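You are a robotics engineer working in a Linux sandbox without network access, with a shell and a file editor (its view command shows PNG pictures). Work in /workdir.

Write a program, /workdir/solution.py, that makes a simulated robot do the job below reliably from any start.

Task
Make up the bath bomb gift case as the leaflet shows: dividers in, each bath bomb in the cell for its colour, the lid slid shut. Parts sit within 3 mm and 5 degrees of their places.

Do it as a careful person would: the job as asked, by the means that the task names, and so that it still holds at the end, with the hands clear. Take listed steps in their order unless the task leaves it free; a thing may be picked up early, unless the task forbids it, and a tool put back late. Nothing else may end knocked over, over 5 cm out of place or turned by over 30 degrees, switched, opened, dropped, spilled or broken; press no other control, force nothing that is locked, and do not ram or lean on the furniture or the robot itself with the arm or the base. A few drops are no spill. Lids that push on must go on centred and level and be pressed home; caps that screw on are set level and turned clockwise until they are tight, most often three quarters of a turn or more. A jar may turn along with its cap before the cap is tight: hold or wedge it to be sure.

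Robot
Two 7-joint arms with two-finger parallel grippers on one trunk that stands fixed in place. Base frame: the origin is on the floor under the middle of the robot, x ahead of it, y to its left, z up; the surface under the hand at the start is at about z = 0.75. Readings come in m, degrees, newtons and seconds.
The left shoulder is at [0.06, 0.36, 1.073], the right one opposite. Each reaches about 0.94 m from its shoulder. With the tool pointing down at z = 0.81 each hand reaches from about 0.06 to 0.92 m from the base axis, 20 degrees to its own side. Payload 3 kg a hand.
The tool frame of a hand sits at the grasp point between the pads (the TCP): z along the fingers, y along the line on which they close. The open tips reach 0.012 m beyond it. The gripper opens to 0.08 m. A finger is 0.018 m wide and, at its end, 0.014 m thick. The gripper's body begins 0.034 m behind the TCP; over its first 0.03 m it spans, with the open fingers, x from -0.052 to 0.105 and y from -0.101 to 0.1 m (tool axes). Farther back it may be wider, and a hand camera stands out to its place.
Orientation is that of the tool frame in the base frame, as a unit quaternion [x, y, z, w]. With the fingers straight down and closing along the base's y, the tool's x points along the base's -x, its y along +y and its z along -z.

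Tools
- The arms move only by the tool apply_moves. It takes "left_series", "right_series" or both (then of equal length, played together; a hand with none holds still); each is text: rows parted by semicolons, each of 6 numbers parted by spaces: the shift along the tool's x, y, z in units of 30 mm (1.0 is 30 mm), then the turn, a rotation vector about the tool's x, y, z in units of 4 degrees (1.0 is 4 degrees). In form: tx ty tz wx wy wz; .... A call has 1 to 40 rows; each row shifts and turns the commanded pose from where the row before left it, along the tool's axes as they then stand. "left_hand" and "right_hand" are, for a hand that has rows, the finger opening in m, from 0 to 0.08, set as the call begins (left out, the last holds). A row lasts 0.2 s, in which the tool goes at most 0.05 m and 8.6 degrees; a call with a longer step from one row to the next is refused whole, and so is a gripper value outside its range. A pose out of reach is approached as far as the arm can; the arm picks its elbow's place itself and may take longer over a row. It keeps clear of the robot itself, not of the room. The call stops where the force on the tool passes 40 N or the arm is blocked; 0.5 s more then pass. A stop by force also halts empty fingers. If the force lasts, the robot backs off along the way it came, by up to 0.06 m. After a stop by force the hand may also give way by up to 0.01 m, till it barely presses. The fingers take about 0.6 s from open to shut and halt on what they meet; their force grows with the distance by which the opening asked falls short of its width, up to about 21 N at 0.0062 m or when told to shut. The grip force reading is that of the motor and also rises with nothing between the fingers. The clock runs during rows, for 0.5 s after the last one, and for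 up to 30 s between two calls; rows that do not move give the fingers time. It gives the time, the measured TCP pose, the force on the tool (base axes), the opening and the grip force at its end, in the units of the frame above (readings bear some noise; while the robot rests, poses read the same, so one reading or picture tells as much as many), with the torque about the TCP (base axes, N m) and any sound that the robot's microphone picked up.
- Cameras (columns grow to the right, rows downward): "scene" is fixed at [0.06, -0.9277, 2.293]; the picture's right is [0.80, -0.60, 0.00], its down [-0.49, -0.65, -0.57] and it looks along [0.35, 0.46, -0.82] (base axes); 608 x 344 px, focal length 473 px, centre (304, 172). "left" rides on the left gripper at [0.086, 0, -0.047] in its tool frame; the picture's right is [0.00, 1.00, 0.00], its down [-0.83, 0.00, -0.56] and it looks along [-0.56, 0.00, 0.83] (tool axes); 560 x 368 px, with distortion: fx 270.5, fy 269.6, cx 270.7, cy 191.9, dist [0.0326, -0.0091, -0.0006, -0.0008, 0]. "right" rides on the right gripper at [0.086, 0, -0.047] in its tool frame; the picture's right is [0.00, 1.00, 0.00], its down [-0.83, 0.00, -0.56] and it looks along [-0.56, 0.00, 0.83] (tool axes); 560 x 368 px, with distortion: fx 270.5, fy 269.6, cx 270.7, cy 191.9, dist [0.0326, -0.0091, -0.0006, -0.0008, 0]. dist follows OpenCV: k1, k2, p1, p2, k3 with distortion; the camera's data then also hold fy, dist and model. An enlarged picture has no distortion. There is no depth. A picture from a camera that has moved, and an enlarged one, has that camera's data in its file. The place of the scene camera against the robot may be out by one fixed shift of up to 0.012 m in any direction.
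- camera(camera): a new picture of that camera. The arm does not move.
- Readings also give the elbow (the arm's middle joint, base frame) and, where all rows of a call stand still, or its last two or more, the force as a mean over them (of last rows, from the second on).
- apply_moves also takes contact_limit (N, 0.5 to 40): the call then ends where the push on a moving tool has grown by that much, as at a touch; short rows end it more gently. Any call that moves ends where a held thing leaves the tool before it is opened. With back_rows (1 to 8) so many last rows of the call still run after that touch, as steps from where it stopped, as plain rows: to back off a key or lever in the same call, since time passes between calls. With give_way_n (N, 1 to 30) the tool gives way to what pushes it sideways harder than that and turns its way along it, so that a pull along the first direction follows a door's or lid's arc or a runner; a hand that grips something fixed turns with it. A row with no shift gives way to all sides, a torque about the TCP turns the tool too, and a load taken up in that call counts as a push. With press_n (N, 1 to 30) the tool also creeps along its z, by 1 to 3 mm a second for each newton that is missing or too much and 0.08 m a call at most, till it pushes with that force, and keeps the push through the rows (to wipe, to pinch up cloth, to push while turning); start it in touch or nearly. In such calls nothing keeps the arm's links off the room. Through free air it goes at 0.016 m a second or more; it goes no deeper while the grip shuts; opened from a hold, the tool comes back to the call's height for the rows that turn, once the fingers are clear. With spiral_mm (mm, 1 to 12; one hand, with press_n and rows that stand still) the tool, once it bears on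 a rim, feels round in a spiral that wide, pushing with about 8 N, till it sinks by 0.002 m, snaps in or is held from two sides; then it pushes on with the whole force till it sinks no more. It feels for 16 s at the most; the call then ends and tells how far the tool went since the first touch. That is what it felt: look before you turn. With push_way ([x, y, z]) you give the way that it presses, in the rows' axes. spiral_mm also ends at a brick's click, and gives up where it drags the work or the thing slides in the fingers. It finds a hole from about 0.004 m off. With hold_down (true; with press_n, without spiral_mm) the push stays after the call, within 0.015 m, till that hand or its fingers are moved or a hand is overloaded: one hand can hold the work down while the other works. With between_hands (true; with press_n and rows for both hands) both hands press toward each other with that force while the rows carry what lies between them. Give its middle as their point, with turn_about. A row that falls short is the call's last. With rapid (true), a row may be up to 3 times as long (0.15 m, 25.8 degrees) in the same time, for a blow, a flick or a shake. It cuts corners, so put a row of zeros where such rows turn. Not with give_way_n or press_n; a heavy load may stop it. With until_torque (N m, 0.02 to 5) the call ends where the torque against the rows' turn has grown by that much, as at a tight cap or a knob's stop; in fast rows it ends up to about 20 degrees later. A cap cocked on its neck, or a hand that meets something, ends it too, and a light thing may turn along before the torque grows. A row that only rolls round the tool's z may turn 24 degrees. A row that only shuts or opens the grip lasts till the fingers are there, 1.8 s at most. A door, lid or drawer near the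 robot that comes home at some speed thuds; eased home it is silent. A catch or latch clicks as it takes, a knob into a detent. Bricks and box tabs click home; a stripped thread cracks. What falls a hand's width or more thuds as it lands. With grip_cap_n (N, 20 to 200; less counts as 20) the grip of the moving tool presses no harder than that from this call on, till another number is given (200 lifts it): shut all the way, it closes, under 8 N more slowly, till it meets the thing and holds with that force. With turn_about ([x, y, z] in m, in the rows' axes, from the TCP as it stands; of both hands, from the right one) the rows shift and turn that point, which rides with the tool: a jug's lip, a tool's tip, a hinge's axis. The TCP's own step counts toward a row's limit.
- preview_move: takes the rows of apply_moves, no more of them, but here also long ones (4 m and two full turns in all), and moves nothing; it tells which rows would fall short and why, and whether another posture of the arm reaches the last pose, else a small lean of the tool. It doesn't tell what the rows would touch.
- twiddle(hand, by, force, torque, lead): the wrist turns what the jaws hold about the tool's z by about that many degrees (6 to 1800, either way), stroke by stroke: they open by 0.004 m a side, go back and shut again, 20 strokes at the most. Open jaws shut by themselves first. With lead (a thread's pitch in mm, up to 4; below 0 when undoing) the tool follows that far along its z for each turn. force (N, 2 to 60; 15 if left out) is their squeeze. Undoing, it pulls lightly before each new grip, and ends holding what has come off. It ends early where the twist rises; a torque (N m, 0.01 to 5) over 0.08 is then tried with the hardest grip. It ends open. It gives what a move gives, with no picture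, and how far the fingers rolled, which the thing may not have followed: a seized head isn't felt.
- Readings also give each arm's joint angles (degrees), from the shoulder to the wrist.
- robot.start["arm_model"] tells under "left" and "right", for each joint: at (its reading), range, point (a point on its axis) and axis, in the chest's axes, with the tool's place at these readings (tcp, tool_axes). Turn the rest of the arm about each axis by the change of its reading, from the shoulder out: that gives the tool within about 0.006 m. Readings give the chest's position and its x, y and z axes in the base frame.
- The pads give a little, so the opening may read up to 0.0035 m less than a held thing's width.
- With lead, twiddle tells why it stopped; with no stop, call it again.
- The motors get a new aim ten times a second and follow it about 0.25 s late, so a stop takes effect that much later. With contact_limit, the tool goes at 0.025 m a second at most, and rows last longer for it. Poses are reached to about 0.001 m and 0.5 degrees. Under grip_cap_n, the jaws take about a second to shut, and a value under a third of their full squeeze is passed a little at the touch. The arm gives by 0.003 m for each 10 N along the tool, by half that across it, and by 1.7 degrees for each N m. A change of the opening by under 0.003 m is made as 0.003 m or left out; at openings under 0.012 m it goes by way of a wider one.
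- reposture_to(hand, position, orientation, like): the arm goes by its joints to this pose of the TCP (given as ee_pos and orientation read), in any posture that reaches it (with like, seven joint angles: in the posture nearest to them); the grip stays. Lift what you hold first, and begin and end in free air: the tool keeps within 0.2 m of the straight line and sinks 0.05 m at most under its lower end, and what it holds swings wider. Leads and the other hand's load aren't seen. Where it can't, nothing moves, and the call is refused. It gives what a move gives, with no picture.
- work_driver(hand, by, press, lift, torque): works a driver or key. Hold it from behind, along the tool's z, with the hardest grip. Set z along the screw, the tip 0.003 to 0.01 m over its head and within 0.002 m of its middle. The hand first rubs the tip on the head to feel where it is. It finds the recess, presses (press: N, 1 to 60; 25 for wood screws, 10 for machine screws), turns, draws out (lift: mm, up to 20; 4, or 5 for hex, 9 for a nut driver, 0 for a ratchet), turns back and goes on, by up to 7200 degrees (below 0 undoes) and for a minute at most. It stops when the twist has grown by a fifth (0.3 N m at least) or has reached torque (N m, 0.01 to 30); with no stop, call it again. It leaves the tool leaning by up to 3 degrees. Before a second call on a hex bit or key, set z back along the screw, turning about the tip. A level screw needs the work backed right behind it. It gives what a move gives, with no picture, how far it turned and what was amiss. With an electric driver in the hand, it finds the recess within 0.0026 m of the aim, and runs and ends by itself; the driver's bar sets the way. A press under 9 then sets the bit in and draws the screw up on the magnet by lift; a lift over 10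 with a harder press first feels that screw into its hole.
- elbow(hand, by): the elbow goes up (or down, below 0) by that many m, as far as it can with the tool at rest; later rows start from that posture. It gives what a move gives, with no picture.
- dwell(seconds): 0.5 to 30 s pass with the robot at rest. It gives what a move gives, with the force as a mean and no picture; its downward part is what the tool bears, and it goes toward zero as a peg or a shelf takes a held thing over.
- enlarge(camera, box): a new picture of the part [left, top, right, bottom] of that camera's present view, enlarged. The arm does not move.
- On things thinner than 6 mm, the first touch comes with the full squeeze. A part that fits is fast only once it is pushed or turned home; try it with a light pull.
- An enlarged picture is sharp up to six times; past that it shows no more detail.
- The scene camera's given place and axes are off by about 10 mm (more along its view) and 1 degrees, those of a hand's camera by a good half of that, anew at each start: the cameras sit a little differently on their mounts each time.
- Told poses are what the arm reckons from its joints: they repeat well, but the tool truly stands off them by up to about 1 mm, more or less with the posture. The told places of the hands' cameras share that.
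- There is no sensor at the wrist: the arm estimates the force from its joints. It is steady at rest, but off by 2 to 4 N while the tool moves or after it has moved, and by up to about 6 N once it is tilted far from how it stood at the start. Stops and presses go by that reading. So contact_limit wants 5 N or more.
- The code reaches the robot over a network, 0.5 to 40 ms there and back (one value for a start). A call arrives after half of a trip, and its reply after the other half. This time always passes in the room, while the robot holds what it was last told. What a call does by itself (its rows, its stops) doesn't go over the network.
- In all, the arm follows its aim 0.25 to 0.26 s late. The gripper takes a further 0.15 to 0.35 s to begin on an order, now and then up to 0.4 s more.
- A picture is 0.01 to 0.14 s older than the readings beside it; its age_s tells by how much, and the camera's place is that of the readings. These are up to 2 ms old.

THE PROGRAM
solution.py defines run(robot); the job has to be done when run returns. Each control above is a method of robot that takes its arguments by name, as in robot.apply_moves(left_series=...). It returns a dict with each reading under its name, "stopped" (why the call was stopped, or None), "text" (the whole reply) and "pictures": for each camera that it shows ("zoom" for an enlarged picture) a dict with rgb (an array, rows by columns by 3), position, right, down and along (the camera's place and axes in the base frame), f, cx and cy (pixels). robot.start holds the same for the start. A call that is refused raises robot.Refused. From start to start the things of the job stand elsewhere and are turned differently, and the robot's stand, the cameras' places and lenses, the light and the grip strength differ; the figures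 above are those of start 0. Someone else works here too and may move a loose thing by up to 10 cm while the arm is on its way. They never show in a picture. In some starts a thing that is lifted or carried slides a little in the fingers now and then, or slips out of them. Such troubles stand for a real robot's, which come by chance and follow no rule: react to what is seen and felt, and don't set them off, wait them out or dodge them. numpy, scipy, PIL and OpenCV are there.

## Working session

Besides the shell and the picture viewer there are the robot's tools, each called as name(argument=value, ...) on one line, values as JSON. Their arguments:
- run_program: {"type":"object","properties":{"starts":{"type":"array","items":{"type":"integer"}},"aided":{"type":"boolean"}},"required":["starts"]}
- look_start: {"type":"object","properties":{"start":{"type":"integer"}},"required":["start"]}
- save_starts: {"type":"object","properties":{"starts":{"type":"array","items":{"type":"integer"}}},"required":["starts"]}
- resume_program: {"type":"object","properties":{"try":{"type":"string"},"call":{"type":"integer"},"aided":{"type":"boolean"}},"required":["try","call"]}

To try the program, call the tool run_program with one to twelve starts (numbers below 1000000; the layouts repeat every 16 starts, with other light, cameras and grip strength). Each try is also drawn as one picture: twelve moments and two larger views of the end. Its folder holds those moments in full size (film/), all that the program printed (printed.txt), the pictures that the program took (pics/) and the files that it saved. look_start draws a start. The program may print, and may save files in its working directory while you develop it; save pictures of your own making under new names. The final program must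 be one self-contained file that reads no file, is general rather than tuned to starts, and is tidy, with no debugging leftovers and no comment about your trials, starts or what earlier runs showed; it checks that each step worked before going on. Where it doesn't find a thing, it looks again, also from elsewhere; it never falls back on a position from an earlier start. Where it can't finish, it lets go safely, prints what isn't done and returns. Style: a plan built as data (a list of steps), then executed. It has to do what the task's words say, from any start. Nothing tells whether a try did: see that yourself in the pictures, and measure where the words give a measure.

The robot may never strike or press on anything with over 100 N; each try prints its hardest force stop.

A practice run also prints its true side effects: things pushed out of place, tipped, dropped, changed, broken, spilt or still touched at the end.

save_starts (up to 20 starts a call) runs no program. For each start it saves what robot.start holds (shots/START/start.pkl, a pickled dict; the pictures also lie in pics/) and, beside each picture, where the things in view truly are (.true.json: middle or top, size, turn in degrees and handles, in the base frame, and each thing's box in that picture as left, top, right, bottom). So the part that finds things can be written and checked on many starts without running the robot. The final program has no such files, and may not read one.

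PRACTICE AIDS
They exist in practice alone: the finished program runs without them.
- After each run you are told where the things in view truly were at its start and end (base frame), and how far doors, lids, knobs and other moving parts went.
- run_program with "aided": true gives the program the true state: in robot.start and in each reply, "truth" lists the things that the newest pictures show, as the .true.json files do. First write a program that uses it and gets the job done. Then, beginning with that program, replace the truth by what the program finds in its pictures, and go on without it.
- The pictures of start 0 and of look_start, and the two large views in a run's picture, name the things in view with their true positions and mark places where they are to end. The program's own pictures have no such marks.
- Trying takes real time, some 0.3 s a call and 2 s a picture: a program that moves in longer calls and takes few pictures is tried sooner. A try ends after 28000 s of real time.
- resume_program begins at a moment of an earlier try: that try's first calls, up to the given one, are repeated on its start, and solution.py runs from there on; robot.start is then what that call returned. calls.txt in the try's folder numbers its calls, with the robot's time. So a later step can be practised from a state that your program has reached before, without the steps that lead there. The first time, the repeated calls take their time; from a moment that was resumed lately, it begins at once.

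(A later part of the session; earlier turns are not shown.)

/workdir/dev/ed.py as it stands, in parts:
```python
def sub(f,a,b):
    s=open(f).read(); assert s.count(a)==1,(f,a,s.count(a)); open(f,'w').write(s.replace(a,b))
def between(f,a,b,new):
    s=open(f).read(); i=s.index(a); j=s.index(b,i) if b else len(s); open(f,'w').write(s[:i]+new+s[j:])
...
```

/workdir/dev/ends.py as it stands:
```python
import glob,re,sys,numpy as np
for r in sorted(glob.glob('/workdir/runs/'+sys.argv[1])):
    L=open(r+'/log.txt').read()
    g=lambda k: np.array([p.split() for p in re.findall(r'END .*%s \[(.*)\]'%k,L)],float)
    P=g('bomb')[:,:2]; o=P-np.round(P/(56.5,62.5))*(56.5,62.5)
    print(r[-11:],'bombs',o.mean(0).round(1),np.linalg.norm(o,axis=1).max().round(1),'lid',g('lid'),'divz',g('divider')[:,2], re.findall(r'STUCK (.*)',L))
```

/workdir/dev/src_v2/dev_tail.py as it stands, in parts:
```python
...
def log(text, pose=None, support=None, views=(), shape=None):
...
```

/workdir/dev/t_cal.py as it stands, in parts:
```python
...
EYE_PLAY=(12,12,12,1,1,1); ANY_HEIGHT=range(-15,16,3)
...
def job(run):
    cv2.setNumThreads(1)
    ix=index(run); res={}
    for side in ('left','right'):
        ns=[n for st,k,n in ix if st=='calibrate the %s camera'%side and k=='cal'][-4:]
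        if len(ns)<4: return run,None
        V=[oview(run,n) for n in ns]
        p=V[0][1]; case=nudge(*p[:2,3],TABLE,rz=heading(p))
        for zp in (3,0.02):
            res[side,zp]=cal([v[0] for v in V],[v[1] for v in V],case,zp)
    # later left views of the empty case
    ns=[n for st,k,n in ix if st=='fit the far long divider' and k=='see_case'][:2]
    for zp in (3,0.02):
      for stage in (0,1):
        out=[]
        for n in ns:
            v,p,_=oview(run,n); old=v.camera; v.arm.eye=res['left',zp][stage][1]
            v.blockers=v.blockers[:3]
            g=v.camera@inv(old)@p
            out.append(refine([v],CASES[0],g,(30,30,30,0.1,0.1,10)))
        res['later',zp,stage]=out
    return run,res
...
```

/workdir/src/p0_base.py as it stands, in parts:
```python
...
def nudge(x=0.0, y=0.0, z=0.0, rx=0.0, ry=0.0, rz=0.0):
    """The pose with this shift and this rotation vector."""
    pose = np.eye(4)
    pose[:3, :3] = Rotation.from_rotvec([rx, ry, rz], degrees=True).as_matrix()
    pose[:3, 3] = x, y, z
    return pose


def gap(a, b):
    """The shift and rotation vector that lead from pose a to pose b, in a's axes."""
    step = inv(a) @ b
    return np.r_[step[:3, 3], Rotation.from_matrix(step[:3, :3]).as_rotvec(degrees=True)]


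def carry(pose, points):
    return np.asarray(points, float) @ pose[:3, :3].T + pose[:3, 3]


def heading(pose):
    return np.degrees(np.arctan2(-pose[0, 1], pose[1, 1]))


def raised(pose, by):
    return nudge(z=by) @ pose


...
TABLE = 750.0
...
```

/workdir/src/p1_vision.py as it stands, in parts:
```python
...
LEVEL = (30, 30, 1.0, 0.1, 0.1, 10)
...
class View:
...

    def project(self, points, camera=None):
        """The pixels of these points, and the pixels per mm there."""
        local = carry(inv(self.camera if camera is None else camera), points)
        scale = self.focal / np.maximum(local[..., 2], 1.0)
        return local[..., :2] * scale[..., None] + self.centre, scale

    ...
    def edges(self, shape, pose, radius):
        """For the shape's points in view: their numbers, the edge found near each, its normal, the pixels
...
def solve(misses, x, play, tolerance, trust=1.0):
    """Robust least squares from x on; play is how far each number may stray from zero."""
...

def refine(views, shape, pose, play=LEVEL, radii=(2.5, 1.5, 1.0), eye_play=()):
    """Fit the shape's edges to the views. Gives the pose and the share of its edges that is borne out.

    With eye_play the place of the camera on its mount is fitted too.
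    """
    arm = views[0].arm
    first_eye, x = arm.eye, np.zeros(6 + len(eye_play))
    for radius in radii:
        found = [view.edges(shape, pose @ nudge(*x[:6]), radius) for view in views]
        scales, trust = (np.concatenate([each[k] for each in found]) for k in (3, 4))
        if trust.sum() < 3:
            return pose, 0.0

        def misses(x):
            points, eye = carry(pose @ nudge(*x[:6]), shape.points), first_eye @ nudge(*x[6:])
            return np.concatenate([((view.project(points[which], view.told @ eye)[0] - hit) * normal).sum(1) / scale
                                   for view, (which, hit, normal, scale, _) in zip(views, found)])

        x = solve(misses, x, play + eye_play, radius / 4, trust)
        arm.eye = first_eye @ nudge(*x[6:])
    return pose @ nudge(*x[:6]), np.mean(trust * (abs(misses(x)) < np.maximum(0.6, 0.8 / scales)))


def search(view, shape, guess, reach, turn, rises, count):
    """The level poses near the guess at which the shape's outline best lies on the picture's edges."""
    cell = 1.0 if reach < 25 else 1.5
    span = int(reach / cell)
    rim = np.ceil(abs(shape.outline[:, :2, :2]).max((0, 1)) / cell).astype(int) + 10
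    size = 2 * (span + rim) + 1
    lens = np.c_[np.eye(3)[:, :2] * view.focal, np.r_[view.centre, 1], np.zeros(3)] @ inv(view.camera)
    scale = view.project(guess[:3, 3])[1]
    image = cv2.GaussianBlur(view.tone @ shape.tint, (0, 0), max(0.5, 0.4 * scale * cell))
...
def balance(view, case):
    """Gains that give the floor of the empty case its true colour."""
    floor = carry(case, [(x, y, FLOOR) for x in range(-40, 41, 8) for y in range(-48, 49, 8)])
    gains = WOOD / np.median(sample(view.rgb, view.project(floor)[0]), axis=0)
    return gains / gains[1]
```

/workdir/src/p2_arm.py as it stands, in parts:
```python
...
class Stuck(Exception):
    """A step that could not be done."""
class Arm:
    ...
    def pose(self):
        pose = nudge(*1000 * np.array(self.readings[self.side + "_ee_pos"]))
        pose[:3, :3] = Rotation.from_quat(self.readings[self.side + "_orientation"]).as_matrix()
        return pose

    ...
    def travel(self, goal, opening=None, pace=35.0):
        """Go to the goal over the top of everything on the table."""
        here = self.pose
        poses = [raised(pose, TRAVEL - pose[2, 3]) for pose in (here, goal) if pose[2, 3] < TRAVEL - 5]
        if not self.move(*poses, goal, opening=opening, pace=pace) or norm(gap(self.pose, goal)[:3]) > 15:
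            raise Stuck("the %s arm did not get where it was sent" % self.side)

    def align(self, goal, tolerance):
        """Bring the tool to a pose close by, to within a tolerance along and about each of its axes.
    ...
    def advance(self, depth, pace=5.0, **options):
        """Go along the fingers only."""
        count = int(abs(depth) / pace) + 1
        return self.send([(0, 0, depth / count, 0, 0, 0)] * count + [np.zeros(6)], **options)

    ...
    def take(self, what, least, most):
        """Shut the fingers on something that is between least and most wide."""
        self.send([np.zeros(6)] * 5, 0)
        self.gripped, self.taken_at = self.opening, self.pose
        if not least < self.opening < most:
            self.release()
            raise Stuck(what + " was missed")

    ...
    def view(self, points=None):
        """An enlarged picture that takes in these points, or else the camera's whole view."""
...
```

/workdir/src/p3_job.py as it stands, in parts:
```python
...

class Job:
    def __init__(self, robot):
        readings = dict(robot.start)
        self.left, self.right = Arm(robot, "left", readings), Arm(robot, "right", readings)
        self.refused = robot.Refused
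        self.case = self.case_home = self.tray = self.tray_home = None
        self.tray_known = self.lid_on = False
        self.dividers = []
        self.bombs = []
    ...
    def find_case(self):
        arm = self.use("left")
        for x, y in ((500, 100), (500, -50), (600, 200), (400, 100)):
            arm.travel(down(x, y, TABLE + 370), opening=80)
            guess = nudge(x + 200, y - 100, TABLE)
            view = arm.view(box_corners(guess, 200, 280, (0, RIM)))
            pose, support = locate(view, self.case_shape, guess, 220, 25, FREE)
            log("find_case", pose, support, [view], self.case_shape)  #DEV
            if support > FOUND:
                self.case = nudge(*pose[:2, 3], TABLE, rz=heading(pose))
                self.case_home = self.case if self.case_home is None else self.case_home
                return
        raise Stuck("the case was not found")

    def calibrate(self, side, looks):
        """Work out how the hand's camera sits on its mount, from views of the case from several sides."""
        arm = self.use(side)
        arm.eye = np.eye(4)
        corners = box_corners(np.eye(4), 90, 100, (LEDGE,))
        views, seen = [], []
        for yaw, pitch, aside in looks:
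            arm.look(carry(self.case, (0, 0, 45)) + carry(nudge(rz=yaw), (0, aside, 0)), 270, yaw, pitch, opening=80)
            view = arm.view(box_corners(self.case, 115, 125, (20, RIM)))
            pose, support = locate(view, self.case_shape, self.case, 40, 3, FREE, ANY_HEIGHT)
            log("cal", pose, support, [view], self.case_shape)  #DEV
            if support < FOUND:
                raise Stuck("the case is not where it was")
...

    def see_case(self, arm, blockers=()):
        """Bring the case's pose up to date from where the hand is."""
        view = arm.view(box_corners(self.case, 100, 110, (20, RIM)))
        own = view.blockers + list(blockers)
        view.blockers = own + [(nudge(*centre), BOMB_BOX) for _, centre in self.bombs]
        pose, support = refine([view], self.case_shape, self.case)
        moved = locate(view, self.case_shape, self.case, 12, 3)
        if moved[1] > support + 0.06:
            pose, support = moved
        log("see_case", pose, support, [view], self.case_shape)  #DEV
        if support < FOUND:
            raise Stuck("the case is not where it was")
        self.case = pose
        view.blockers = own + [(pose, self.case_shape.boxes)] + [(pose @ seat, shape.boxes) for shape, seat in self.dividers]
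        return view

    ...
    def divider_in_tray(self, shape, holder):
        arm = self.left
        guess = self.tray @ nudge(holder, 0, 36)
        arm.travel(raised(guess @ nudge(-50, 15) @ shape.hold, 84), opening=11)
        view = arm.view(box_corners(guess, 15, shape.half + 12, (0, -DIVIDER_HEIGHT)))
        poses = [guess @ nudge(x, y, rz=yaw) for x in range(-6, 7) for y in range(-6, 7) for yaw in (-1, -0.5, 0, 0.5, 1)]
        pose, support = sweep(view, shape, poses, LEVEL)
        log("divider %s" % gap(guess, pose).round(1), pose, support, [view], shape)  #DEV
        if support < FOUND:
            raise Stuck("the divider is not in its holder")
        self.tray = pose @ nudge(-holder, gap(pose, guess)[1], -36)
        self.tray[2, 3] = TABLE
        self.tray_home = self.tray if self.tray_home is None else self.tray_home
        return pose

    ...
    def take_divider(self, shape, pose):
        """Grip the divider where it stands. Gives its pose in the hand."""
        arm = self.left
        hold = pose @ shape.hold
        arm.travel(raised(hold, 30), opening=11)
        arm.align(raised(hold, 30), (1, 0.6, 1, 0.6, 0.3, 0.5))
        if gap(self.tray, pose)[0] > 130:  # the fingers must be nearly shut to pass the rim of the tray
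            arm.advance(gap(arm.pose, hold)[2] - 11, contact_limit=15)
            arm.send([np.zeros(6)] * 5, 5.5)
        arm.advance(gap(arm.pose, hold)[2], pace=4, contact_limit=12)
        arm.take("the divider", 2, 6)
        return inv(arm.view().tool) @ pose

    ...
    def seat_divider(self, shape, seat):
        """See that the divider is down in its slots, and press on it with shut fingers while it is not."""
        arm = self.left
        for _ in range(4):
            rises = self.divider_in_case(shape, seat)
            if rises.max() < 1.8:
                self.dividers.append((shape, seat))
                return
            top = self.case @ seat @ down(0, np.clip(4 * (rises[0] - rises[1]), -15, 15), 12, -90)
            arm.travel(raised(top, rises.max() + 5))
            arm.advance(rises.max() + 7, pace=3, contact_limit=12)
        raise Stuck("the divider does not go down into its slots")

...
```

```bash
cd /workdir; for s in 17 20 23 26; do echo "#### $s"; sed -n '/fit the left short/,$p' runs/025_start$s/log.txt | grep -v '^ *align' | grep -B7 -A1 '^held' | sed 's/  */ /g' | cut -c1-130; done
```

```text
#### 17
 mv l t=185.4 n=5 [738.7 369.7 802.2] yaw -91.9 F [0.7, -0.1, 0.2] open 10.9 0.1 
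 mv l t=186.9 n=5 [738.1 370.2 782.9] yaw -91.9 F [1.1, 0.5, -2.2] open 10.9 0.1 
 mv l t=188.6 n=5 [738.1 370.2 782.9] yaw -91.9 F [1.1, 0.4, -2.2] open 5.9 0.1 
 mv l t=189.9 n=4 [738.7 370.2 780.1] yaw -91.9 F [0.0, -1.7, 1.1] open 5.9 0.0 STOP stopped in row 4 (left hand): the force on th
 mv l t=191.6 n=5 [739. 370.2 780.2] yaw -91.9 F [0.8, -2.0, 2.3] open 3.2 45.7 
 TRUTH in hand short divider [-13.0, 0.0, 10.0] 0
 mv l t=194.3 n=11 [738. 370.6 889.6] yaw -91.9 F [1.8, -0.6, -1.2] open 3.2 44.5 
held [-0.38 -0.46 -8.27 -0. 0.11 0.11] [737.63 357.51 895.43] yaw -1.89 sup 0.82 #034
 mv l t=198.1 n=16 [625. 123.3 896.3] yaw -0.6 F [1.0, -1.2, -1.4] open 3.2 45.1 
#### 20
 mv l t=234.6 n=5 [787.6 407.9 801.8] yaw -90.9 F [-0.1, -1.1, -0.6] open 11.0 0.1 
 mv l t=236.1 n=5 [786.9 408.3 801.8] yaw -90.9 F [-1.0, -0.7, -0.6] open 11.0 0.0 
 mv l t=237.7 n=5 [787.3 408.1 783. ] yaw -90.9 F [-0.1, 1.4, 1.1] open 11.0 0.0 
 mv l t=239.4 n=5 [787.3 408.1 783.1] yaw -90.9 F [0.0, 1.4, 1.1] open 6.1 0.1 
 mv l t=240.7 n=4 [786.8 407.9 771.7] yaw -90.9 F [-1.9, -0.2, -0.3] open 6.1 0.0 
 mv l t=242.7 n=5 [786.9 407.9 771.7] yaw -90.9 F [-1.2, -0.1, 0.0] open 3.8 19.5 
 mv l t=245.4 n=11 [787. 407.9 889.4] yaw -90.9 F [0.1, -0.7, -0.2] open 3.8 20.5 
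held [-0.69 1.16 -0.24 0.09 -0.13 0.05] [786.63 396.21 903.15] yaw -0.83 sup 0.90 #039
 mv l t=249.2 n=16 [608.1 141.9 887.5] yaw -0.2 F [0.0, 0.0, -1.4] open 3.8 20.1 
#### 23
 mv l t=248.8 n=5 [790.5 366.8 802.7] yaw -87.0 F [0.5, 1.1, -0.4] open 11.0 0.0 
 mv l t=250.4 n=5 [790.3 366.8 783.3] yaw -87.0 F [0.6, 1.3, 0.2] open 11.0 0.0 
 mv l t=252.1 n=5 [790.3 366.8 783.3] yaw -87.0 F [0.6, 1.3, 0.1] open 6.0 0.0 
 mv l t=253.6 n=4 [790.7 367.1 780. ] yaw -87.0 F [0.3, 1.9, 1.4] open 6.0 0.0 STOP stopped in row 4 (left hand): the force on the
 mv l t=255.5 n=5 [790.8 367. 779.9] yaw -87.0 F [1.2, 1.2, 2.3] open 3.6 26.8 
 TRUTH in hand short divider [-12.0, 0.0, 10.0] 1
 mv l t=258.3 n=11 [789.3 366.9 889.1] yaw -87.0 F [0.2, 0.5, -0.9] open 3.6 27.0 
held [-0.27 -0.09 -7.68 -0.15 0.97 -0.02] [789.41 354.39 895.65] yaw 3.07 sup 0.92 #041
 mv l t=261.9 n=15 [643.2 101.2 896.9] yaw 0.1 F [1.8, 0.8, -0.1] open 3.6 27.2 
#### 26
 mv l t=191.6 n=5 [828.9 178.4 802.3] yaw -89.7 F [0.1, -0.2, 0.0] open 11.1 0.1 
 mv l t=193.2 n=5 [828.7 178. 782.8] yaw -89.7 F [-0.1, 0.2, 0.9] open 11.1 0.1 
 mv l t=195.1 n=5 [828.7 178.1 782.7] yaw -89.7 F [0.0, 0.2, 0.9] open 6.0 0.0 
 mv l t=196.4 n=4 [831. 178.6 780.6] yaw -89.5 F [-0.1, 0.3, 2.1] open 6.1 0.3 STOP stopped in row 4 (left hand): the force on the
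 mv l t=198.2 n=5 [831.2 178.4 780.5] yaw -89.6 F [-0.2, 0.1, 3.8] open 3.5 27.9 
 TRUTH in hand short divider [-13.0, -0.0, 10.0] 1
 mv l t=200.9 n=11 [830. 178. 888.9] yaw -89.5 F [-0.3, -0.3, 0.1] open 3.5 27.4 
held [-2.48 -0.03 -8.48 -0.24 0.71 0.19] [826.98 165.83 894.49] yaw 0.63 sup 0.40 #034
 mv l t=204.6 n=16 [661.8 -61.5 896.4] yaw -0.1 F [-0.2, 0.5, -0.6] open 3.5 28.2 
--
 mv l t=243.4 n=5 [831.2 177.2 802.3] yaw -89.6 F [1.6, -0.2, -0.5] open 11.4 0.0 
 mv l t=244.9 n=5 [831. 177.1 782.9] yaw -89.6 F [1.3, 1.4, -0.1] open 11.4 0.1 
 mv l t=246.6 n=5 [831.3 177.2 783.2] yaw -89.6 F [2.2, 1.4, -0.1] open 5.1 0.0 
 mv l t=247.9 n=4 [831.2 177.4 771.3] yaw -89.6 F [1.2, 0.7, -0.3] open 4.9 0.9 
 mv l t=250.0 n=5 [831.2 177.4 771.2] yaw -89.6 F [0.6, 1.0, -0.4] open 3.6 28.6 
 TRUTH in hand short divider [-12.0, -0.0, 1.0] 0
 mv l t=252.8 n=11 [831. 177.8 890.6] yaw -89.6 F [-0.7, 0.5, -1.0] open 3.6 28.4 
held [ 0.23 0.61 0.59 0.07 -0.05 -0.09] [830.89 165.95 905.27] yaw 0.25 sup 0.81 #041
 mv l t=256.5 n=16 [662.9 -64.5 887.7] yaw 0.2 F [1.0, 0.3, 0.1] open 3.6 27.8 
```

```bash
cd /workdir; cp -r src dev/src_v3; python3 - <<'E'
exec(open('/workdir/dev/ed.py').read())
between(p1,'def refine(views','def search(', '''def refine(view, shape, pose, play=LEVEL, radii=(2.5, 1.5, 1.0)):
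    """Fit the shape's edges to the view. Gives the pose and the share of its edges that is borne out."""
    x = np.zeros(6)
    for radius in radii:
        which, hit, normal, scale, trust = view.edges(shape, pose @ nudge(*x), radius)
        if trust.sum() < 3:
            return pose, 0.0

        def misses(x):
            return ((view.project(carry(pose @ nudge(*x), shape.points[which]))[0] - hit) * normal).sum(1) / scale

        x = solve(misses, x, play, radius / 4, trust)
    return pose @ nudge(*x), np.mean(trust * (abs(misses(x)) < np.maximum(0.6, 0.8 / scale)))


''')
E
cat dev/ed.py; grep -n "refine(\[" src/*.py | cut -c1-140; sed -n '/^def refine/,/^def search/p' src/p1_vision.py | tail -5
```

```text
def sub(f,a,b):
    s=open(f).read(); assert s.count(a)==1,(f,a,s.count(a)); open(f,'w').write(s.replace(a,b))
def between(f,a,b,new):
    s=open(f).read(); i=s.index(a); j=s.index(b,i) if b else len(s); open(f,'w').write(s[:i]+new+s[j:])
p0,p1,p2,p3,p4=['/workdir/src/'+n for n in ('p0_base.py','p1_vision.py','p2_arm.py','p3_job.py','p4_plan.py')]
src/p1_vision.py:163:    fits = [refine([view], shape, pose, play) for pose in search(view, shape, guess, reach, turn, rises, count)]
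src/p1_vision.py:186:        fits.append(refine([view], shape, poses[best], play, (1.5, 1.0, 1.0)))
src/p1_vision.py:193:    fits = [refine([view], bomb_shape(view.camera[:3, 3] - guess, in_cell), nudge(*guess), play + (0, 0, 0), radii)
src/p3_job.py:106:        pose, support = refine([view], self.case_shape, self.case)
src/p3_job.py:239:        pose, support = refine([view], shape, view.tool @ held, (1, 0.05, 0.05, 0.02, 0.1, 0.5), (1.5, 1, 0.5))
src/p3_job.py:486:        pose, support = max(refine([view], LID, guess, IN_HAND), sweep(view, LID, poses, IN_HAND), key=lambda fit: fit[1])
        x = solve(misses, x, play, radius / 4, trust)
    return pose @ nudge(*x), np.mean(trust * (abs(misses(x)) < np.maximum(0.6, 0.8 / scale)))


def search(view, shape, guess, reach, turn, rises, count):
```

```bash
cd /workdir; sed -i 's/refine(\[view\], /refine(view, /g' src/p1_vision.py src/p3_job.py; python3 - <<'E'
exec(open('/workdir/dev/ed.py').read())
sub(p1,'''    def project(self, points, camera=None):''','''    def project(self, points):''')
sub(p1,'''carry(inv(self.camera if camera is None else camera), points)''','''carry(inv(self.camera), points)''')
between(p3,'''        def misses(x):
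            placed''','''    def see_case(''','''        def misses(x):
            placed = carry(self.case @ nudge(x[0], x[1], rz=x[2]), corners)
            return np.ravel([carry(view.told @ nudge(*x[3:]), points) - placed for view, points in zip(views, seen)])

        x = np.zeros(9)
        for tolerance in (100, 3, 1):
            x = solve(misses, x, (50, 50, 10) + EYE_PLAY, tolerance)
        miss = abs(misses(x)).max()
        if miss > 4:
            raise Stuck("the views of the case disagree")
        self.case = self.case @ nudge(x[0], x[1], rz=x[2])
        arm.eye, arm.calibrated = nudge(*x[3:]), True
        log("calibrated %s eye %s miss %.1f" % (side, gap(np.eye(4), arm.eye).round(2), miss), self.case)  #DEV
        arm.balance = np.median([balance(view, self.case) for view in views], axis=0)

''')
sub(p3,'''        arm.eye = np.eye(4)
        corners''','''        arm.eye, self.case = np.eye(4), on_table(self.case)
        corners''')
sub(p3,'''self.case = nudge(*pose[:2, 3], TABLE, rz=heading(pose))''','''self.case = on_table(pose)''')
sub(p3,'''class Job:''','''def on_table(pose):
    return nudge(*pose[:2, 3], TABLE, rz=heading(pose))


class Job:''')
sub(p3,'''        self.tray = pose @ nudge(-holder, gap(pose, guess)[1], -36)
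        self.tray[2, 3] = TABLE
''','''        self.tray = on_table(pose @ nudge(-holder, gap(pose, guess)[1]))
''')
between(p3,'''        hold = pose @ shape.hold
''','''        arm.take("the divider"''','''        by_rim = gap(self.tray, pose)[0] > 130  # there the fingers have to stay above the rim of the tray
        hold = raised(pose @ shape.hold, 9 * by_rim)
        arm.travel(raised(hold, 30), opening=11)
        arm.align(raised(hold, 30), (1, 0.6, 1, 0.6, 0.3, 0.5))
        arm.advance(gap(arm.pose, hold)[2], contact_limit=15)
''')
sub(p3,'if rises.max() < 1.8:','if rises.max() < 2:')
E
sed -i 's/refine(\[v\],/refine(v,/' dev/t_cal.py; dev/build.sh dev
```

```text
1262 solution.py
```

run_program(starts=[16,23,31,26,20,17], aided=true)

```text
start 16: the program ran to its end; ended at 481 s after 362 calls; force stops 0; side effects: none; picture: runs/026_start16/film.png
truly, at the start (base frame, m): wooden gift case middle [0.753, -0.115, 0.781], turned -90.0 degrees; long divider middle [0.769, 0.165, 0.77], turned -90.0 degrees; short divider middle [0.825, 0.165, 0.77], turned -90.0 degrees; long divider middle [0.741, 0.165, 0.77], turned -90.0 degrees; short divider middle [0.797, 0.165, 0.77], turned -90.0 degrees; pink bath bomb middle [0.585, -0.283, 0.78], turned -90.0 degrees; pink bath bomb middle [0.584, -0.349, 0.78], turned -90.0 degrees; yellow bath bomb middle [0.584, -0.415, 0.78], turned -90.0 degrees; blue bath bomb middle [0.651, -0.283, 0.78], turned -90.0 degrees; yellow bath bomb middle [0.65, -0.349, 0.78], turned -90.0 degrees; pink bath bomb middle [0.65, -0.415, 0.78], turned -90.0 degrees; blue bath bomb middle [0.717, -0.283, 0.78], turned -90.0 degrees; blue bath bomb middle [0.716, -0.415, 0.78], turned 153.0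 degrees; yellow bath bomb middle [0.689, -0.52, 0.772], turned 134.0 degrees; sliding lid middle [0.625, 0.168, 0.782], turned -90.0 degrees; white kit tray middle [0.65, -0.349, 0.759], turned -90.0 degrees
truly, at the end (base frame, m): wooden gift case middle [0.66, -0.116, 0.781], turned -90.0 degrees; long divider middle [0.633, -0.116, 0.771], turned -90.0 degrees; short divider middle [0.661, -0.085, 0.771], turned 0.0 degrees; long divider middle [0.689, -0.116, 0.771], turned -90.0 degrees; short divider middle [0.661, -0.147, 0.771], turned 0.0 degrees; pink bath bomb middle [0.717, -0.115, 0.777], turned -60.0 degrees; pink bath bomb middle [0.604, -0.053, 0.777], turned -120.0 degrees; yellow bath bomb middle [0.604, -0.116, 0.777], turned -89.0 degrees; blue bath bomb middle [0.661, -0.116, 0.777], turned -115.0 degrees; yellow bath bomb middle [0.66, -0.053, 0.777], turned -90.0 degrees; pink bath bomb middle [0.661, -0.178, 0.777], turned -55.0 degrees; blue bath bomb middle [0.717, -0.054, 0.777], turned -89.0 degrees; blue bath bomb middle [0.606, -0.179, 0.777], turned 154.0 degrees; yellow bath bomb middle [0.717, -0.178, 0.777], turned 134.0 degrees; sliding lid middle [0.661, -0.114, 0.813], turned -90.0 degrees; white kit tray middle [0.65, -0.346, 0.759], turned -90.0 degrees

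start 23: the program ran to its end; ended at 454 s after 337 calls; force stops 0; side effects: none; picture: runs/026_start23/film.png
truly, at the start (base frame, m): wooden gift case middle [0.724, 0.069, 0.781], turned -75.0 degrees; long divider middle [0.767, 0.352, 0.77], turned -87.0 degrees; short divider middle [0.823, 0.355, 0.77], turned -87.0 degrees; long divider middle [0.739, 0.351, 0.77], turned -87.0 degrees; short divider middle [0.795, 0.354, 0.77], turned -87.0 degrees; pink bath bomb middle [0.579, -0.134, 0.78], turned -90.0 degrees; pink bath bomb middle [0.579, -0.2, 0.78], turned -90.0 degrees; yellow bath bomb middle [0.579, -0.266, 0.78], turned -90.0 degrees; blue bath bomb middle [0.645, -0.134, 0.78], turned -90.0 degrees; yellow bath bomb middle [0.645, -0.2, 0.78], turned -90.0 degrees; pink bath bomb middle [0.645, -0.266, 0.78], turned -90.0 degrees; blue bath bomb middle [0.711, -0.134, 0.78], turned -90.0 degrees; blue bath bomb middle [0.689, -0.369, 0.772], turned 100.0 degrees; yellow bath bomb middle [0.711, -0.266, 0.78], turned -90.0 degrees; sliding lid middle [0.623, 0.347, 0.782], turned -87.0 degrees; white kit tray middle [0.645, -0.2, 0.759], turned -90.0 degrees
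truly, at the end (base frame, m): wooden gift case middle [0.657, 0.069, 0.781], turned -90.0 degrees; long divider middle [0.628, 0.069, 0.771], turned -90.0 degrees; short divider middle [0.656, 0.101, 0.771], turned 0.0 degrees; long divider middle [0.685, 0.07, 0.771], turned -90.0 degrees; short divider middle [0.657, 0.038, 0.771], turned 0.0 degrees; pink bath bomb middle [0.714, 0.07, 0.777], turned -60.0 degrees; pink bath bomb middle [0.601, 0.132, 0.777], turned -60.0 degrees; yellow bath bomb middle [0.713, 0.007, 0.777], turned -90.0 degrees; blue bath bomb middle [0.657, 0.07, 0.777], turned -50.0 degrees; yellow bath bomb middle [0.657, 0.133, 0.777], turned -89.0 degrees; pink bath bomb middle [0.657, 0.007, 0.777], turned -60.0 degrees; blue bath bomb middle [0.713, 0.133, 0.777], turned -89.0 degrees; blue bath bomb middle [0.6, 0.007, 0.777], turned 100.0 degrees; yellow bath bomb middle [0.601, 0.07, 0.777], turned -90.0 degrees; sliding lid middle [0.657, 0.071, 0.813], turned -90.0 degrees; grey kit tray middle [0.649, 0.347, 0.761], turned -87.0 degrees

start 31: the program ran to its end; ended at 479 s after 369 calls; force stops 0; side effects: none; picture: runs/026_start31/film.png
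truly, at the start (base frame, m): wooden gift case middle [0.71, -0.096, 0.781], turned -93.0 degrees; long divider middle [0.768, 0.198, 0.77], turned -87.0 degrees; short divider middle [0.824, 0.201, 0.77], turned -87.0 degrees; long divider middle [0.74, 0.196, 0.77], turned -87.0 degrees; short divider middle [0.796, 0.199, 0.77], turned -87.0 degrees; pink bath bomb middle [0.562, -0.279, 0.78], turned -86.0 degrees; pink bath bomb middle [0.567, -0.345, 0.78], turned -86.0 degrees; yellow bath bomb middle [0.572, -0.41, 0.78], turned -86.0 degrees; blue bath bomb middle [0.628, -0.274, 0.78], turned -86.0 degrees; yellow bath bomb middle [0.619, -0.503, 0.772], turned 127.0 degrees; pink bath bomb middle [0.638, -0.405, 0.78], turned -86.0 degrees; blue bath bomb middle [0.694, -0.269, 0.78], turned -86.0 degrees; blue bath bomb middle [0.699, -0.334, 0.78], turned -86.0 degrees; yellow bath bomb middle [0.749, -0.509, 0.772], turned -70.0 degrees; sliding lid middle [0.624, 0.191, 0.782], turned -87.0 degrees; grey kit tray middle [0.684, 0.193, 0.761], turned -87.0 degrees
truly, at the end (base frame, m): wooden gift case middle [0.674, -0.097, 0.781], turned -90.0 degrees; long divider middle [0.645, -0.097, 0.771], turned -90.0 degrees; short divider middle [0.673, -0.066, 0.771], turned 0.0 degrees; long divider middle [0.702, -0.097, 0.771], turned -90.0 degrees; short divider middle [0.674, -0.128, 0.771], turned 0.0 degrees; pink bath bomb middle [0.731, -0.096, 0.777], turned -120.0 degrees; pink bath bomb middle [0.617, -0.034, 0.777], turned -61.0 degrees; yellow bath bomb middle [0.673, -0.034, 0.777], turned -85.0 degrees; blue bath bomb middle [0.731, -0.033, 0.777], turned -85.0 degrees; yellow bath bomb middle [0.618, -0.097, 0.777], turned 127.0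 degrees; pink bath bomb middle [0.675, -0.16, 0.777], turned -86.0 degrees; blue bath bomb middle [0.674, -0.097, 0.777], turned -60.0 degrees; blue bath bomb middle [0.618, -0.159, 0.777], turned -85.0 degrees; yellow bath bomb middle [0.731, -0.159, 0.777], turned -70.0 degrees; sliding lid middle [0.673, -0.095, 0.813], turned -90.0 degrees; white kit tray middle [0.633, -0.337, 0.759], turned -86.0 degrees

start 26: the program ran to its end; ended at 506 s after 396 calls; force stops 0; side effects: none; picture: runs/026_start26/film.png
truly, at the start (base frame, m): wooden gift case middle [0.802, -0.096, 0.781], turned -92.0 degrees; long divider middle [0.869, 0.165, 0.77], turned -90.0 degrees; short divider middle [0.925, 0.165, 0.77], turned -90.0 degrees; long divider middle [0.841, 0.165, 0.77], turned -90.0 degrees; short divider middle [0.897, 0.165, 0.77], turned -90.0 degrees; pink bath bomb middle [0.648, -0.281, 0.78], turned -89.0 degrees; pink bath bomb middle [0.649, -0.347, 0.78], turned -89.0 degrees; yellow bath bomb middle [0.651, -0.413, 0.78], turned -89.0 degrees; blue bath bomb middle [0.714, -0.28, 0.78], turned -89.0 degrees; yellow bath bomb middle [0.715, -0.346, 0.78], turned -89.0 degrees; pink bath bomb middle [0.725, -0.493, 0.772], turned -154.0 degrees; blue bath bomb middle [0.78, -0.278, 0.78], turned -89.0 degrees; blue bath bomb middle [0.781, -0.344, 0.78], turned -89.0 degrees; yellow bath bomb middle [0.849, -0.512, 0.772], turned 169.0 degrees; sliding lid middle [0.725, 0.168, 0.782], turned -90.0 degrees; grey kit tray middle [0.785, 0.165, 0.761], turned -90.0 degrees
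truly, at the end (base frame, m): wooden gift case middle [0.674, -0.097, 0.781], turned -90.0 degrees; long divider middle [0.646, -0.097, 0.771], turned -90.0 degrees; short divider middle [0.674, -0.065, 0.771], turned 0.0 degrees; long divider middle [0.702, -0.097, 0.771], turned -90.0 degrees; short divider middle [0.674, -0.128, 0.771], turned 0.0 degrees; pink bath bomb middle [0.73, -0.096, 0.777], turned -118.0 degrees; pink bath bomb middle [0.618, -0.034, 0.777], turned -58.0 degrees; yellow bath bomb middle [0.617, -0.097, 0.777], turned -89.0 degrees; blue bath bomb middle [0.674, -0.097, 0.777], turned -119.0 degrees; yellow bath bomb middle [0.674, -0.034, 0.777], turned -89.0 degrees; pink bath bomb middle [0.675, -0.159, 0.777], turned -154.0 degrees; blue bath bomb middle [0.73, -0.034, 0.777], turned -58.0 degrees; blue bath bomb middle [0.618, -0.159, 0.777], turned -89.0 degrees; yellow bath bomb middle [0.731, -0.159, 0.777], turned 169.0 degrees; sliding lid middle [0.674, -0.095, 0.813], turned -90.0 degrees; white kit tray middle [0.716, -0.348, 0.759], turned -89.0 degrees

start 20: the program ran to its end; ended at 463 s after 351 calls; force stops 0; side effects: none; picture: runs/026_start20/film.png
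truly, at the start (base frame, m): wooden gift case middle [0.727, 0.113, 0.781], turned -105.0 degrees; long divider middle [0.776, 0.397, 0.77], turned -91.0 degrees; short divider middle [0.832, 0.396, 0.77], turned -91.0 degrees; long divider middle [0.748, 0.398, 0.77], turned -91.0 degrees; short divider middle [0.804, 0.396, 0.77], turned -91.0 degrees; pink bath bomb middle [0.591, -0.081, 0.78], turned -87.0 degrees; pink bath bomb middle [0.595, -0.147, 0.78], turned -87.0 degrees; yellow bath bomb middle [0.599, -0.212, 0.78], turned -87.0 degrees; blue bath bomb middle [0.657, -0.077, 0.78], turned -87.0 degrees; yellow bath bomb middle [0.629, -0.312, 0.772], turned 105.0 degrees; pink bath bomb middle [0.665, -0.208, 0.78], turned -87.0 degrees; blue bath bomb middle [0.723, -0.073, 0.78], turned -87.0 degrees; blue bath bomb middle [0.727, -0.139, 0.78], turned -87.0 degrees; yellow bath bomb middle [0.748, -0.31, 0.772], turned -159.0 degrees; sliding lid middle [0.632, 0.403, 0.782], turned -91.0 degrees; white kit tray middle [0.661, -0.143, 0.759], turned -87.0 degrees
truly, at the end (base frame, m): wooden gift case middle [0.621, 0.112, 0.781], turned -90.0 degrees; long divider middle [0.593, 0.112, 0.771], turned -90.0 degrees; short divider middle [0.622, 0.144, 0.771], turned 0.0 degrees; long divider middle [0.65, 0.112, 0.771], turned -90.0 degrees; short divider middle [0.621, 0.08, 0.771], turned 0.0 degrees; pink bath bomb middle [0.678, 0.112, 0.777], turned -61.0 degrees; pink bath bomb middle [0.565, 0.175, 0.777], turned -57.0 degrees; yellow bath bomb middle [0.62, 0.175, 0.777], turned -86.0 degrees; blue bath bomb middle [0.621, 0.112, 0.777], turned -87.0 degrees; yellow bath bomb middle [0.565, 0.112, 0.777], turned 105.0 degrees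; pink bath bomb middle [0.621, 0.048, 0.777], turned -87.0 degrees; blue bath bomb middle [0.678, 0.175, 0.777], turned -62.0 degrees; blue bath bomb middle [0.564, 0.049, 0.777], turned -87.0 degrees; yellow bath bomb middle [0.678, 0.049, 0.777], turned -159.0 degrees; sliding lid middle [0.621, 0.113, 0.813], turned -90.0 degrees; grey kit tray middle [0.657, 0.399, 0.761], turned -91.0 degrees

start 17: the program ran to its end; ended at 456 s after 361 calls; force stops 0; side effects: none; picture: runs/026_start17/film.png
truly, at the start (base frame, m): wooden gift case middle [0.662, 0.092, 0.781], turned -92.0 degrees; long divider middle [0.716, 0.358, 0.77], turned -93.0 degrees; short divider middle [0.771, 0.355, 0.77], turned -93.0 degrees; long divider middle [0.688, 0.359, 0.77], turned -93.0 degrees; short divider middle [0.743, 0.357, 0.77], turned -93.0 degrees; pink bath bomb middle [0.513, -0.076, 0.78], turned -92.0 degrees; pink bath bomb middle [0.511, -0.142, 0.78], turned -92.0 degrees; yellow bath bomb middle [0.508, -0.208, 0.78], turned -92.0 degrees; blue bath bomb middle [0.579, -0.078, 0.78], turned -92.0 degrees; yellow bath bomb middle [0.576, -0.144, 0.78], turned -92.0 degrees; pink bath bomb middle [0.567, -0.289, 0.772], turned -28.0 degrees; blue bath bomb middle [0.645, -0.081, 0.78], turned -92.0 degrees; blue bath bomb middle [0.642, -0.147, 0.78], turned -92.0 degrees; yellow bath bomb middle [0.64, -0.213, 0.78], turned -92.0 degrees; sliding lid middle [0.572, 0.367, 0.782], turned -93.0 degrees; grey kit tray middle [0.632, 0.362, 0.761], turned -93.0 degrees
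truly, at the end (base frame, m): wooden gift case middle [0.637, 0.092, 0.781], turned -90.0 degrees; long divider middle [0.609, 0.092, 0.771], turned -90.0 degrees; short divider middle [0.637, 0.123, 0.771], turned 0.0 degrees; long divider middle [0.665, 0.092, 0.771], turned -90.0 degrees; short divider middle [0.637, 0.061, 0.771], turned 0.0 degrees; pink bath bomb middle [0.694, 0.092, 0.777], turned -118.0 degrees; pink bath bomb middle [0.58, 0.155, 0.777], turned -122.0 degrees; yellow bath bomb middle [0.694, 0.029, 0.777], turned -92.0 degrees; blue bath bomb middle [0.694, 0.155, 0.777], turned -117.0 degrees; yellow bath bomb middle [0.638, 0.155, 0.777], turned -93.0 degrees; pink bath bomb middle [0.637, 0.03, 0.777], turned -28.0 degrees; blue bath bomb middle [0.637, 0.093, 0.777], turned -117.0 degrees; blue bath bomb middle [0.581, 0.029, 0.777], turned -118.0 degrees; yellow bath bomb middle [0.581, 0.091, 0.777], turned -92.0 degrees; sliding lid middle [0.636, 0.093, 0.813], turned -90.0 degrees; grey kit tray middle [0.597, 0.362, 0.761], turned -92.0 degrees
```

```bash
cd /workdir; python3 dev/ends.py '026*'; for r in runs/026*; do echo $r; grep -e calibrated -e 'in case' -e '^held' -e STOP $r/log.txt | sed 's/  */ /g' | cut -c1-110; done | head -90
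```

```text
026_start16 bombs [0.8 0.2] 2.5 lid [[ 1.  2. 63.]] divz [21. 21. 21. 21.] []
026_start17 bombs [0.3 0.1] 1.1 lid [[-1.  1. 63.]] divz [21. 21. 21. 21.] []
026_start20 bombs [ 0.1 -0.1] 1.5 lid [[ 0.  1. 63.]] divz [21. 21. 21. 21.] []
026_start23 bombs [0.  0.9] 1.6 lid [[ 0.  2. 63.]] divz [21. 21. 21. 21.] []
026_start26 bombs [0.1 0.4] 1.1 lid [[ 0.  2. 63.]] divz [21. 21. 21. 21.] []
026_start31 bombs [0.2 0.4] 1.6 lid [[-1.  2. 63.]] divz [21. 21. 21. 21.] []
runs/026_start16
calibrated left eye [-0.25 -5.36 4.05 0.16 -0.52 -0.22] miss 0.4 [ 753.37 -115.37 750. ] yaw -0.05 
calibrated right eye [ 1.15 -0.53 11.29 -0.5 -0.14 -0.75] miss 0.4 [ 660.22 -113.97 750. ] yaw 0.24 
held [-0.67 0.51 -0.48 0.13 0.05 0.21] [706. 163.94 903.34] yaw 0.24 sup 0.78 #016
in case [0.2 0.7] [ 688.35 -114.92 787.55] yaw 0.07 sup 0.76 #020
held [-0.73 -0.03 -0.5 -0. -0.14 0.17] [734.2 163.96 902.36] yaw 0.33 sup 0.80 #022
in case [-0.1 1.3] [ 632.08 -114.9 787.57] yaw 0.09 sup 0.73 #026
held [-0.81 0.43 -0.46 -0.04 0.26 0.08] [762.67 164.56 903.36] yaw 0.27 sup 0.81 #028
in case [0.3 0.7] [ 659.85 -146.09 787.67] yaw 90.35 sup 0.82 #032
held [-0.73 -0.18 -8.52 0.26 -0.02 0.15] [790.09 164.34 894.71] yaw 0.34 sup 0.88 #034
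in case [0.8 1.1] [660.38 -83.85 788.09] yaw 90.17 sup 0.82 #038
runs/026_start17
calibrated left eye [-4.38 4.29 -3.26 -0.55 0.23 -0.7 ] miss 0.3 [661.49 92.16 750. ] yaw -1.88 
calibrated right eye [ 0.83 -5.23 -3.05 0.06 0.26 -0.19] miss 0.2 [637.46 92.72 750. ] yaw 0.09 
held [-0.04 0.66 -0.75 -0.05 -0.05 0.05] [652.89 357.8 903.95] yaw -2.51 sup 0.86 #016
in case [-1.3 0.5] [665.12 92.47 786.68] yaw -0.20 sup 0.74 #020
held [-0.24 -0.14 0.54 -0.08 -0.17 -0.16] [681.43 357.59 905.19] yaw -2.37 sup 0.86 #022
in case [0.4 0.5] [608.84 91.87 787.48] yaw 0.07 sup 0.71 #026
held [-0.21 0.25 -0.42 -0.05 0.13 -0.15] [709.28 356.55 903.7 ] yaw -2.31 sup 0.80 #028
in case [-0.7 0.4] [636.99 61.05 786.94] yaw 90.07 sup 0.83 #032
held [-0.07 -0.33 -9.56 -0.08 -0.05 0.13] [737.4 355.72 894.11] yaw -2.43 sup 0.87 #034
in case [0.6 1.3] [637.02 123.57 788.14] yaw 89.78 sup 0.83 #038
runs/026_start20
calibrated left eye [ 3.52 -0.7 2.19 -0. -0.08 0.26] miss 1.1 [726.92 112.38 750. ] yaw -15.08 
calibrated right eye [-0.66 -6.38 -3.47 -0.04 -0.31 0.38] miss 0.4 [621.81 111.8 750. ] yaw 0.08 
held [-0.37 0.44 -0.03 -0.22 -0.16 0.19] [712.98 396.61 904.21] yaw -1.11 sup 0.90 #016
in case [-0.4 0.5] [649.33 112.97 787.34] yaw -0.05 sup 0.76 #020
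held [-0.35 0.38 -0.96 0.19 -0.13 0.21] [741.47 397.1 902.59] yaw -1.07 sup 0.90 #022
in case [-0.3 0.5] [592.59 112.93 787.31] yaw -0.15 sup 0.79 #026
held [-0.52 0.08 -0.09 -0.03 -0. 0.01] [769.21 396.63 903.54] yaw -1.02 sup 0.90 #028
in case [0.7 1.5] [620.44 81.43 788.09] yaw 90.13 sup 0.87 #032
held [-0.35 -0.1 -8.78 0.1 0.18 0.09] [796.89 395.82 894.93] yaw -0.96 sup 0.95 #034
in case [-1.4 0.4] [620.79 143.94 786.4 ] yaw 90.10 sup 0.86 #038
runs/026_start23
calibrated left eye [ 1.19 1.12 -9.18 0.39 -0.17 0.03] miss 0.8 [723.71 69.91 750. ] yaw 15.62 
calibrated right eye [-4.85 -0.38 0.04 -0.06 -0.39 -0.24] miss 1.4 [656.81 68.47 750. ] yaw 0.13 
held [ 0.19 0.63 -0.69 -0.11 -0.04 0.28] [704.78 350.56 902.22] yaw 3.40 sup 0.83 #016
in case [1.3 1. ] [684.74 71.21 788.22] yaw 0.42 sup 0.77 #020
held [-0.08 0.23 -0.04 0.09 -0.23 0.04] [733.63 352.77 904.43] yaw 3.65 sup 0.83 #022
in case [-0.6 0.7] [628.64 70.37 786.94] yaw 0.30 sup 0.78 #026
held [ 0.07 -0.09 0.02 -0.14 0.03 0.15] [760.96 353.07 904.19] yaw 3.57 sup 0.81 #028
in case [-0.5 0.5] [656.76 39.25 787.07] yaw 90.71 sup 0.86 #032
held [-0.02 0.74 -8.85 -0.16 0.1 0.05] [789.02 356.22 894.62] yaw 3.49 sup 0.89 #034
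in case [-1.2 0.3] [656.13 101.85 786.37] yaw 90.71 sup 0.85 #038
runs/026_start26
calibrated left eye [ 6.35 -1.06 0.23 0.41 -0.3 -0.17] miss 0.2 [802.37 -95.83 750. ] yaw -2.32 
calibrated right eye [ 2.66 4.56 -5.01 0.68 0.43 0.51] miss 0.3 [674.31 -96.15 750. ] yaw 0.13 
held [ 0.52 0.53 -0.33 -0.07 -0.08 0.16] [744.77 166.4 903.26] yaw 0.53 sup 0.77 #016
in case [1.1 1.1] [702.11 -94.73 788.2 ] yaw 0.35 sup 0.74 #020
held [ 0.5 -0.09 -0.19 0.1 0.06 0.09] [773.18 166.18 904.06] yaw 0.66 sup 0.83 #022
in case [ 0.9 -0.3] [645.63 -94.84 786.99] yaw 0.32 sup 0.74 #026
held [ 0.47 0.34 0.05 -0.08 -0.07 0.07] [801.29 166.2 903.6 ] yaw 0.64 sup 0.79 #028
in case [-0.2 0.8] [ 673.42 -125.92 787.26] yaw 90.33 sup 0.85 #032
held [ 0.24 0.22 -9.1 0.04 0.11 -0.25] [829.52 167.09 895.28] yaw 0.58 sup 0.77 #034
in case [-0.4 0.3] [673.73 -63.5 786.62] yaw 90.45 sup 0.81 #038
runs/026_start31
calibrated left eye [ 2.02 -5.57 5.53 -0.72 0.15 0.17] miss 0.4 [710.63 -95.47 750. ] yaw -3.32 
calibrated right eye [-4.95 -0.39 9.82 -0.41 0. 0.3 ] miss 0.9 [674.18 -97.08 750. ] yaw 0.36 
held [-0.23 0.6 0.04 -0.09 0.05 -0.12] [705.86 197.35 903.22] yaw 3.20 sup 0.80 #016
in case [1.2 0.5] [703.87 -95.08 788.12] yaw 0.38 sup 0.76 #020
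held [-0.11 -0.04 -0.38 0.21 -0.16 0.03] [734.53 198.12 903.85] yaw 3.20 sup 0.87 #022
in case [0.5 0.5] [647.35 -94.31 787.44] yaw -0.00 sup 0.74 #026
held [-0.19 0.39 -0.43 0.17 -0.11 -0.09] [762.27 199.75 903.98] yaw 3.27 sup 0.71 #028
in case [ 1.3 -0. ] [ 675.23 -126. 787.56] yaw 90.14 sup 0.83 #032
held [-0.17 0.31 -9.05 -0.24 -0.03 -0.18] [790.44 200.98 894.43] yaw 3.29 sup 0.81 #034
in case [-0.7 0.6] [674.76 -63.54 787.19] yaw 90.27 sup 0.84 #038
```

```bash
cd /workdir; sed -n '/check all the cells/,/slide the lid/p' runs/026_start16/log.txt | sed 's/  */ /g' | cut -c1-260; grep -e '^END' -e '^release' runs/026_start16/log.txt; cat dev/ends.py
```

```text
===== check all the cells
 mv r t=404.9 n=5 [ 677.4 -114.6 942.5] yaw 0.5 F [1.7, 0.2, -0.5] open 79.6 0.1 
see_case [ 660.73 -113.5 750.23] yaw 0.16 sup 0.93 #078
cells [('p', (0, -1)), ('p', (-1, 1)), ('p', (1, 0)), ('b', (0, 0)), ('b', (-1, -1)), ('b', (1, 1)), ('y', (0, 1)), ('y', (-1, 0)), ('y', (1, -1))] #079
offsets [[1.7, -0.4], [0.3, 0.3], [3.9, -0.5], [0.7, 0.3], [0.7, -0.1], [-0.1, -0.0], [1.9, -1.1], [1.8, 0.4], [-0.0, -0.4]]
 mv r t=408.5 n=6 [607.7 -51.6 830.9] yaw -0.2 F [0.7, 1.4, -0.7] open 0.0 18.0 
 align [ 0.21 -0.1 0.51 -0.03 -0.29 -0.17]
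 mv r t=410.5 n=7 [608.8 -51.4 812.2] yaw -0.2 F [0.4, -0.1, 4.3] open 0.0 18.3 
 mv r t=412.0 n=5 [600.8 -50. 812.3] yaw -0.1 F [0.0, -1.5, 3.9] open 0.0 18.1 
 mv r t=413.8 n=6 [600.6 -50.9 830.3] yaw -0.2 F [0.9, -0.9, 1.3] open 0.0 17.8 
 mv r t=415.9 n=8 [ 718.8 -177.2 830.3] yaw -0.0 F [2.0, 0.9, 0.7] open 0.0 18.4 
 align [ 0.13 0.01 0.6 -0.3 0.19 0.07]
 mv r t=417.9 n=7 [ 719.2 -177. 812.4] yaw -0.0 F [0.8, 0.9, 1.9] open 0.0 18.2 
 mv r t=419.2 n=4 [ 716.2 -174. 812.5] yaw 0.1 F [1.6, -0.8, 2.4] open 0.0 18.1 
 mv r t=421.0 n=6 [ 715.1 -175. 830.3] yaw -0.0 F [3.0, 1.2, 0.0] open 0.0 18.8 
 mv r t=422.5 n=5 [ 719. -111.9 830.7] yaw 0.1 F [3.1, 1.7, 2.8] open 0.0 18.0 
 align [ 0.21 -0.92 0.31 0.08 -0.08 0.12]
 mv r t=424.5 n=7 [ 719.5 -112.4 812.6] yaw 0.1 F [0.0, 1.3, 3.0] open 0.0 18.4 
 mv r t=425.6 n=3 [ 716.3 -112.6 812.4] yaw 0.0 F [0.0, 1.4, 3.0] open 0.0 18.2 
 mv r t=427.4 n=6 [ 715.9 -113.5 830.3] yaw -0.0 F [0.3, -0.2, -0.6] open 0.0 18.6 
 mv r t=429.1 n=6 [ 677.3 -114.4 942.9] yaw 0.2 F [0.1, 0.8, 0.5] open 80.1 0.1 
see_case [ 660.65 -113.47 750.26] yaw 0.18 sup 0.89 #080
cells [('p', (0, -1)), ('p', (1, 0)), ('p', (-1, 1)), ('b', (0, 0)), ('b', (-1, -1)), ('b', (1, 1)), ('y', (0, 1)), ('y', (-1, 0)), ('y', (1, -1))] #081
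offsets [[1.7, -0.4], [0.5, 0.2], [0.3, 0.2], [0.7, 0.3], [0.7, -0.3], [-0.1, -0.1], [-0.1, -0.4], [-0.0, 0.1], [-0.2, -0.3]]
===== slide the lid shut
release [-0.3  0.5 50.3]
release [ 0.7  0.2 65.3]
release [-0.2  0.3 75.2]
release [ 0.2 -0.4 48.3]
release [-0.2 -0.1 63.9]
release [-0.2  0.5 76.4]
release [-0.5  0.4 63.8]
release [ 0.   0.3 48.1]
release [ 0.5 -1.1 68.6]
END wooden gift case [ 0.  0. 31.] -90.0 0
END long divider [-27.   0.  21.] -90.0 0
END short divider [ 1. 31. 21.] 0.0 0
END long divider [29.  0. 21.] -90.0 0
END short divider [  1. -31.  21.] 0.0 0
END pink bath bomb [57.  1. 27.] -60.0 4
END pink bath bomb [-56.  63.  27.] -120.0 10
END yellow bath bomb [-56.   0.  27.] -89.0 1
END blue bath bomb [ 1.  0. 27.] -115.0 1
END yellow bath bomb [ 0. 63. 27.] -90.0 0
END pink bath bomb [  1. -62.  27.] -55.0 1
END blue bath bomb [57. 62. 27.] -89.0 1
END blue bath bomb [-54. -63.  27.] 154.0 8
END yellow bath bomb [ 57. -62.  27.] 134.0 5
END sliding lid [ 1.  2. 63.] -90.0 0
END white kit tray [ -10. -230.    9.] -90.0 0
import glob,re,sys,numpy as np
for r in sorted(glob.glob('/workdir/runs/'+sys.argv[1])):
    L=open(r+'/log.txt').read()
    g=lambda k: np.array([p.split() for p in re.findall(r'END .*%s \[(.*)\]'%k,L)],float)
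    P=g('bomb')[:,:2]; o=P-np.round(P/(56.5,62.5))*(56.5,62.5)
    print(r[-11:],'bombs',o.mean(0).round(1),np.linalg.norm(o,axis=1).max().round(1),'lid',g('lid'),'divz',g('divider')[:,2], re.findall(r'STUCK (.*)',L))
```

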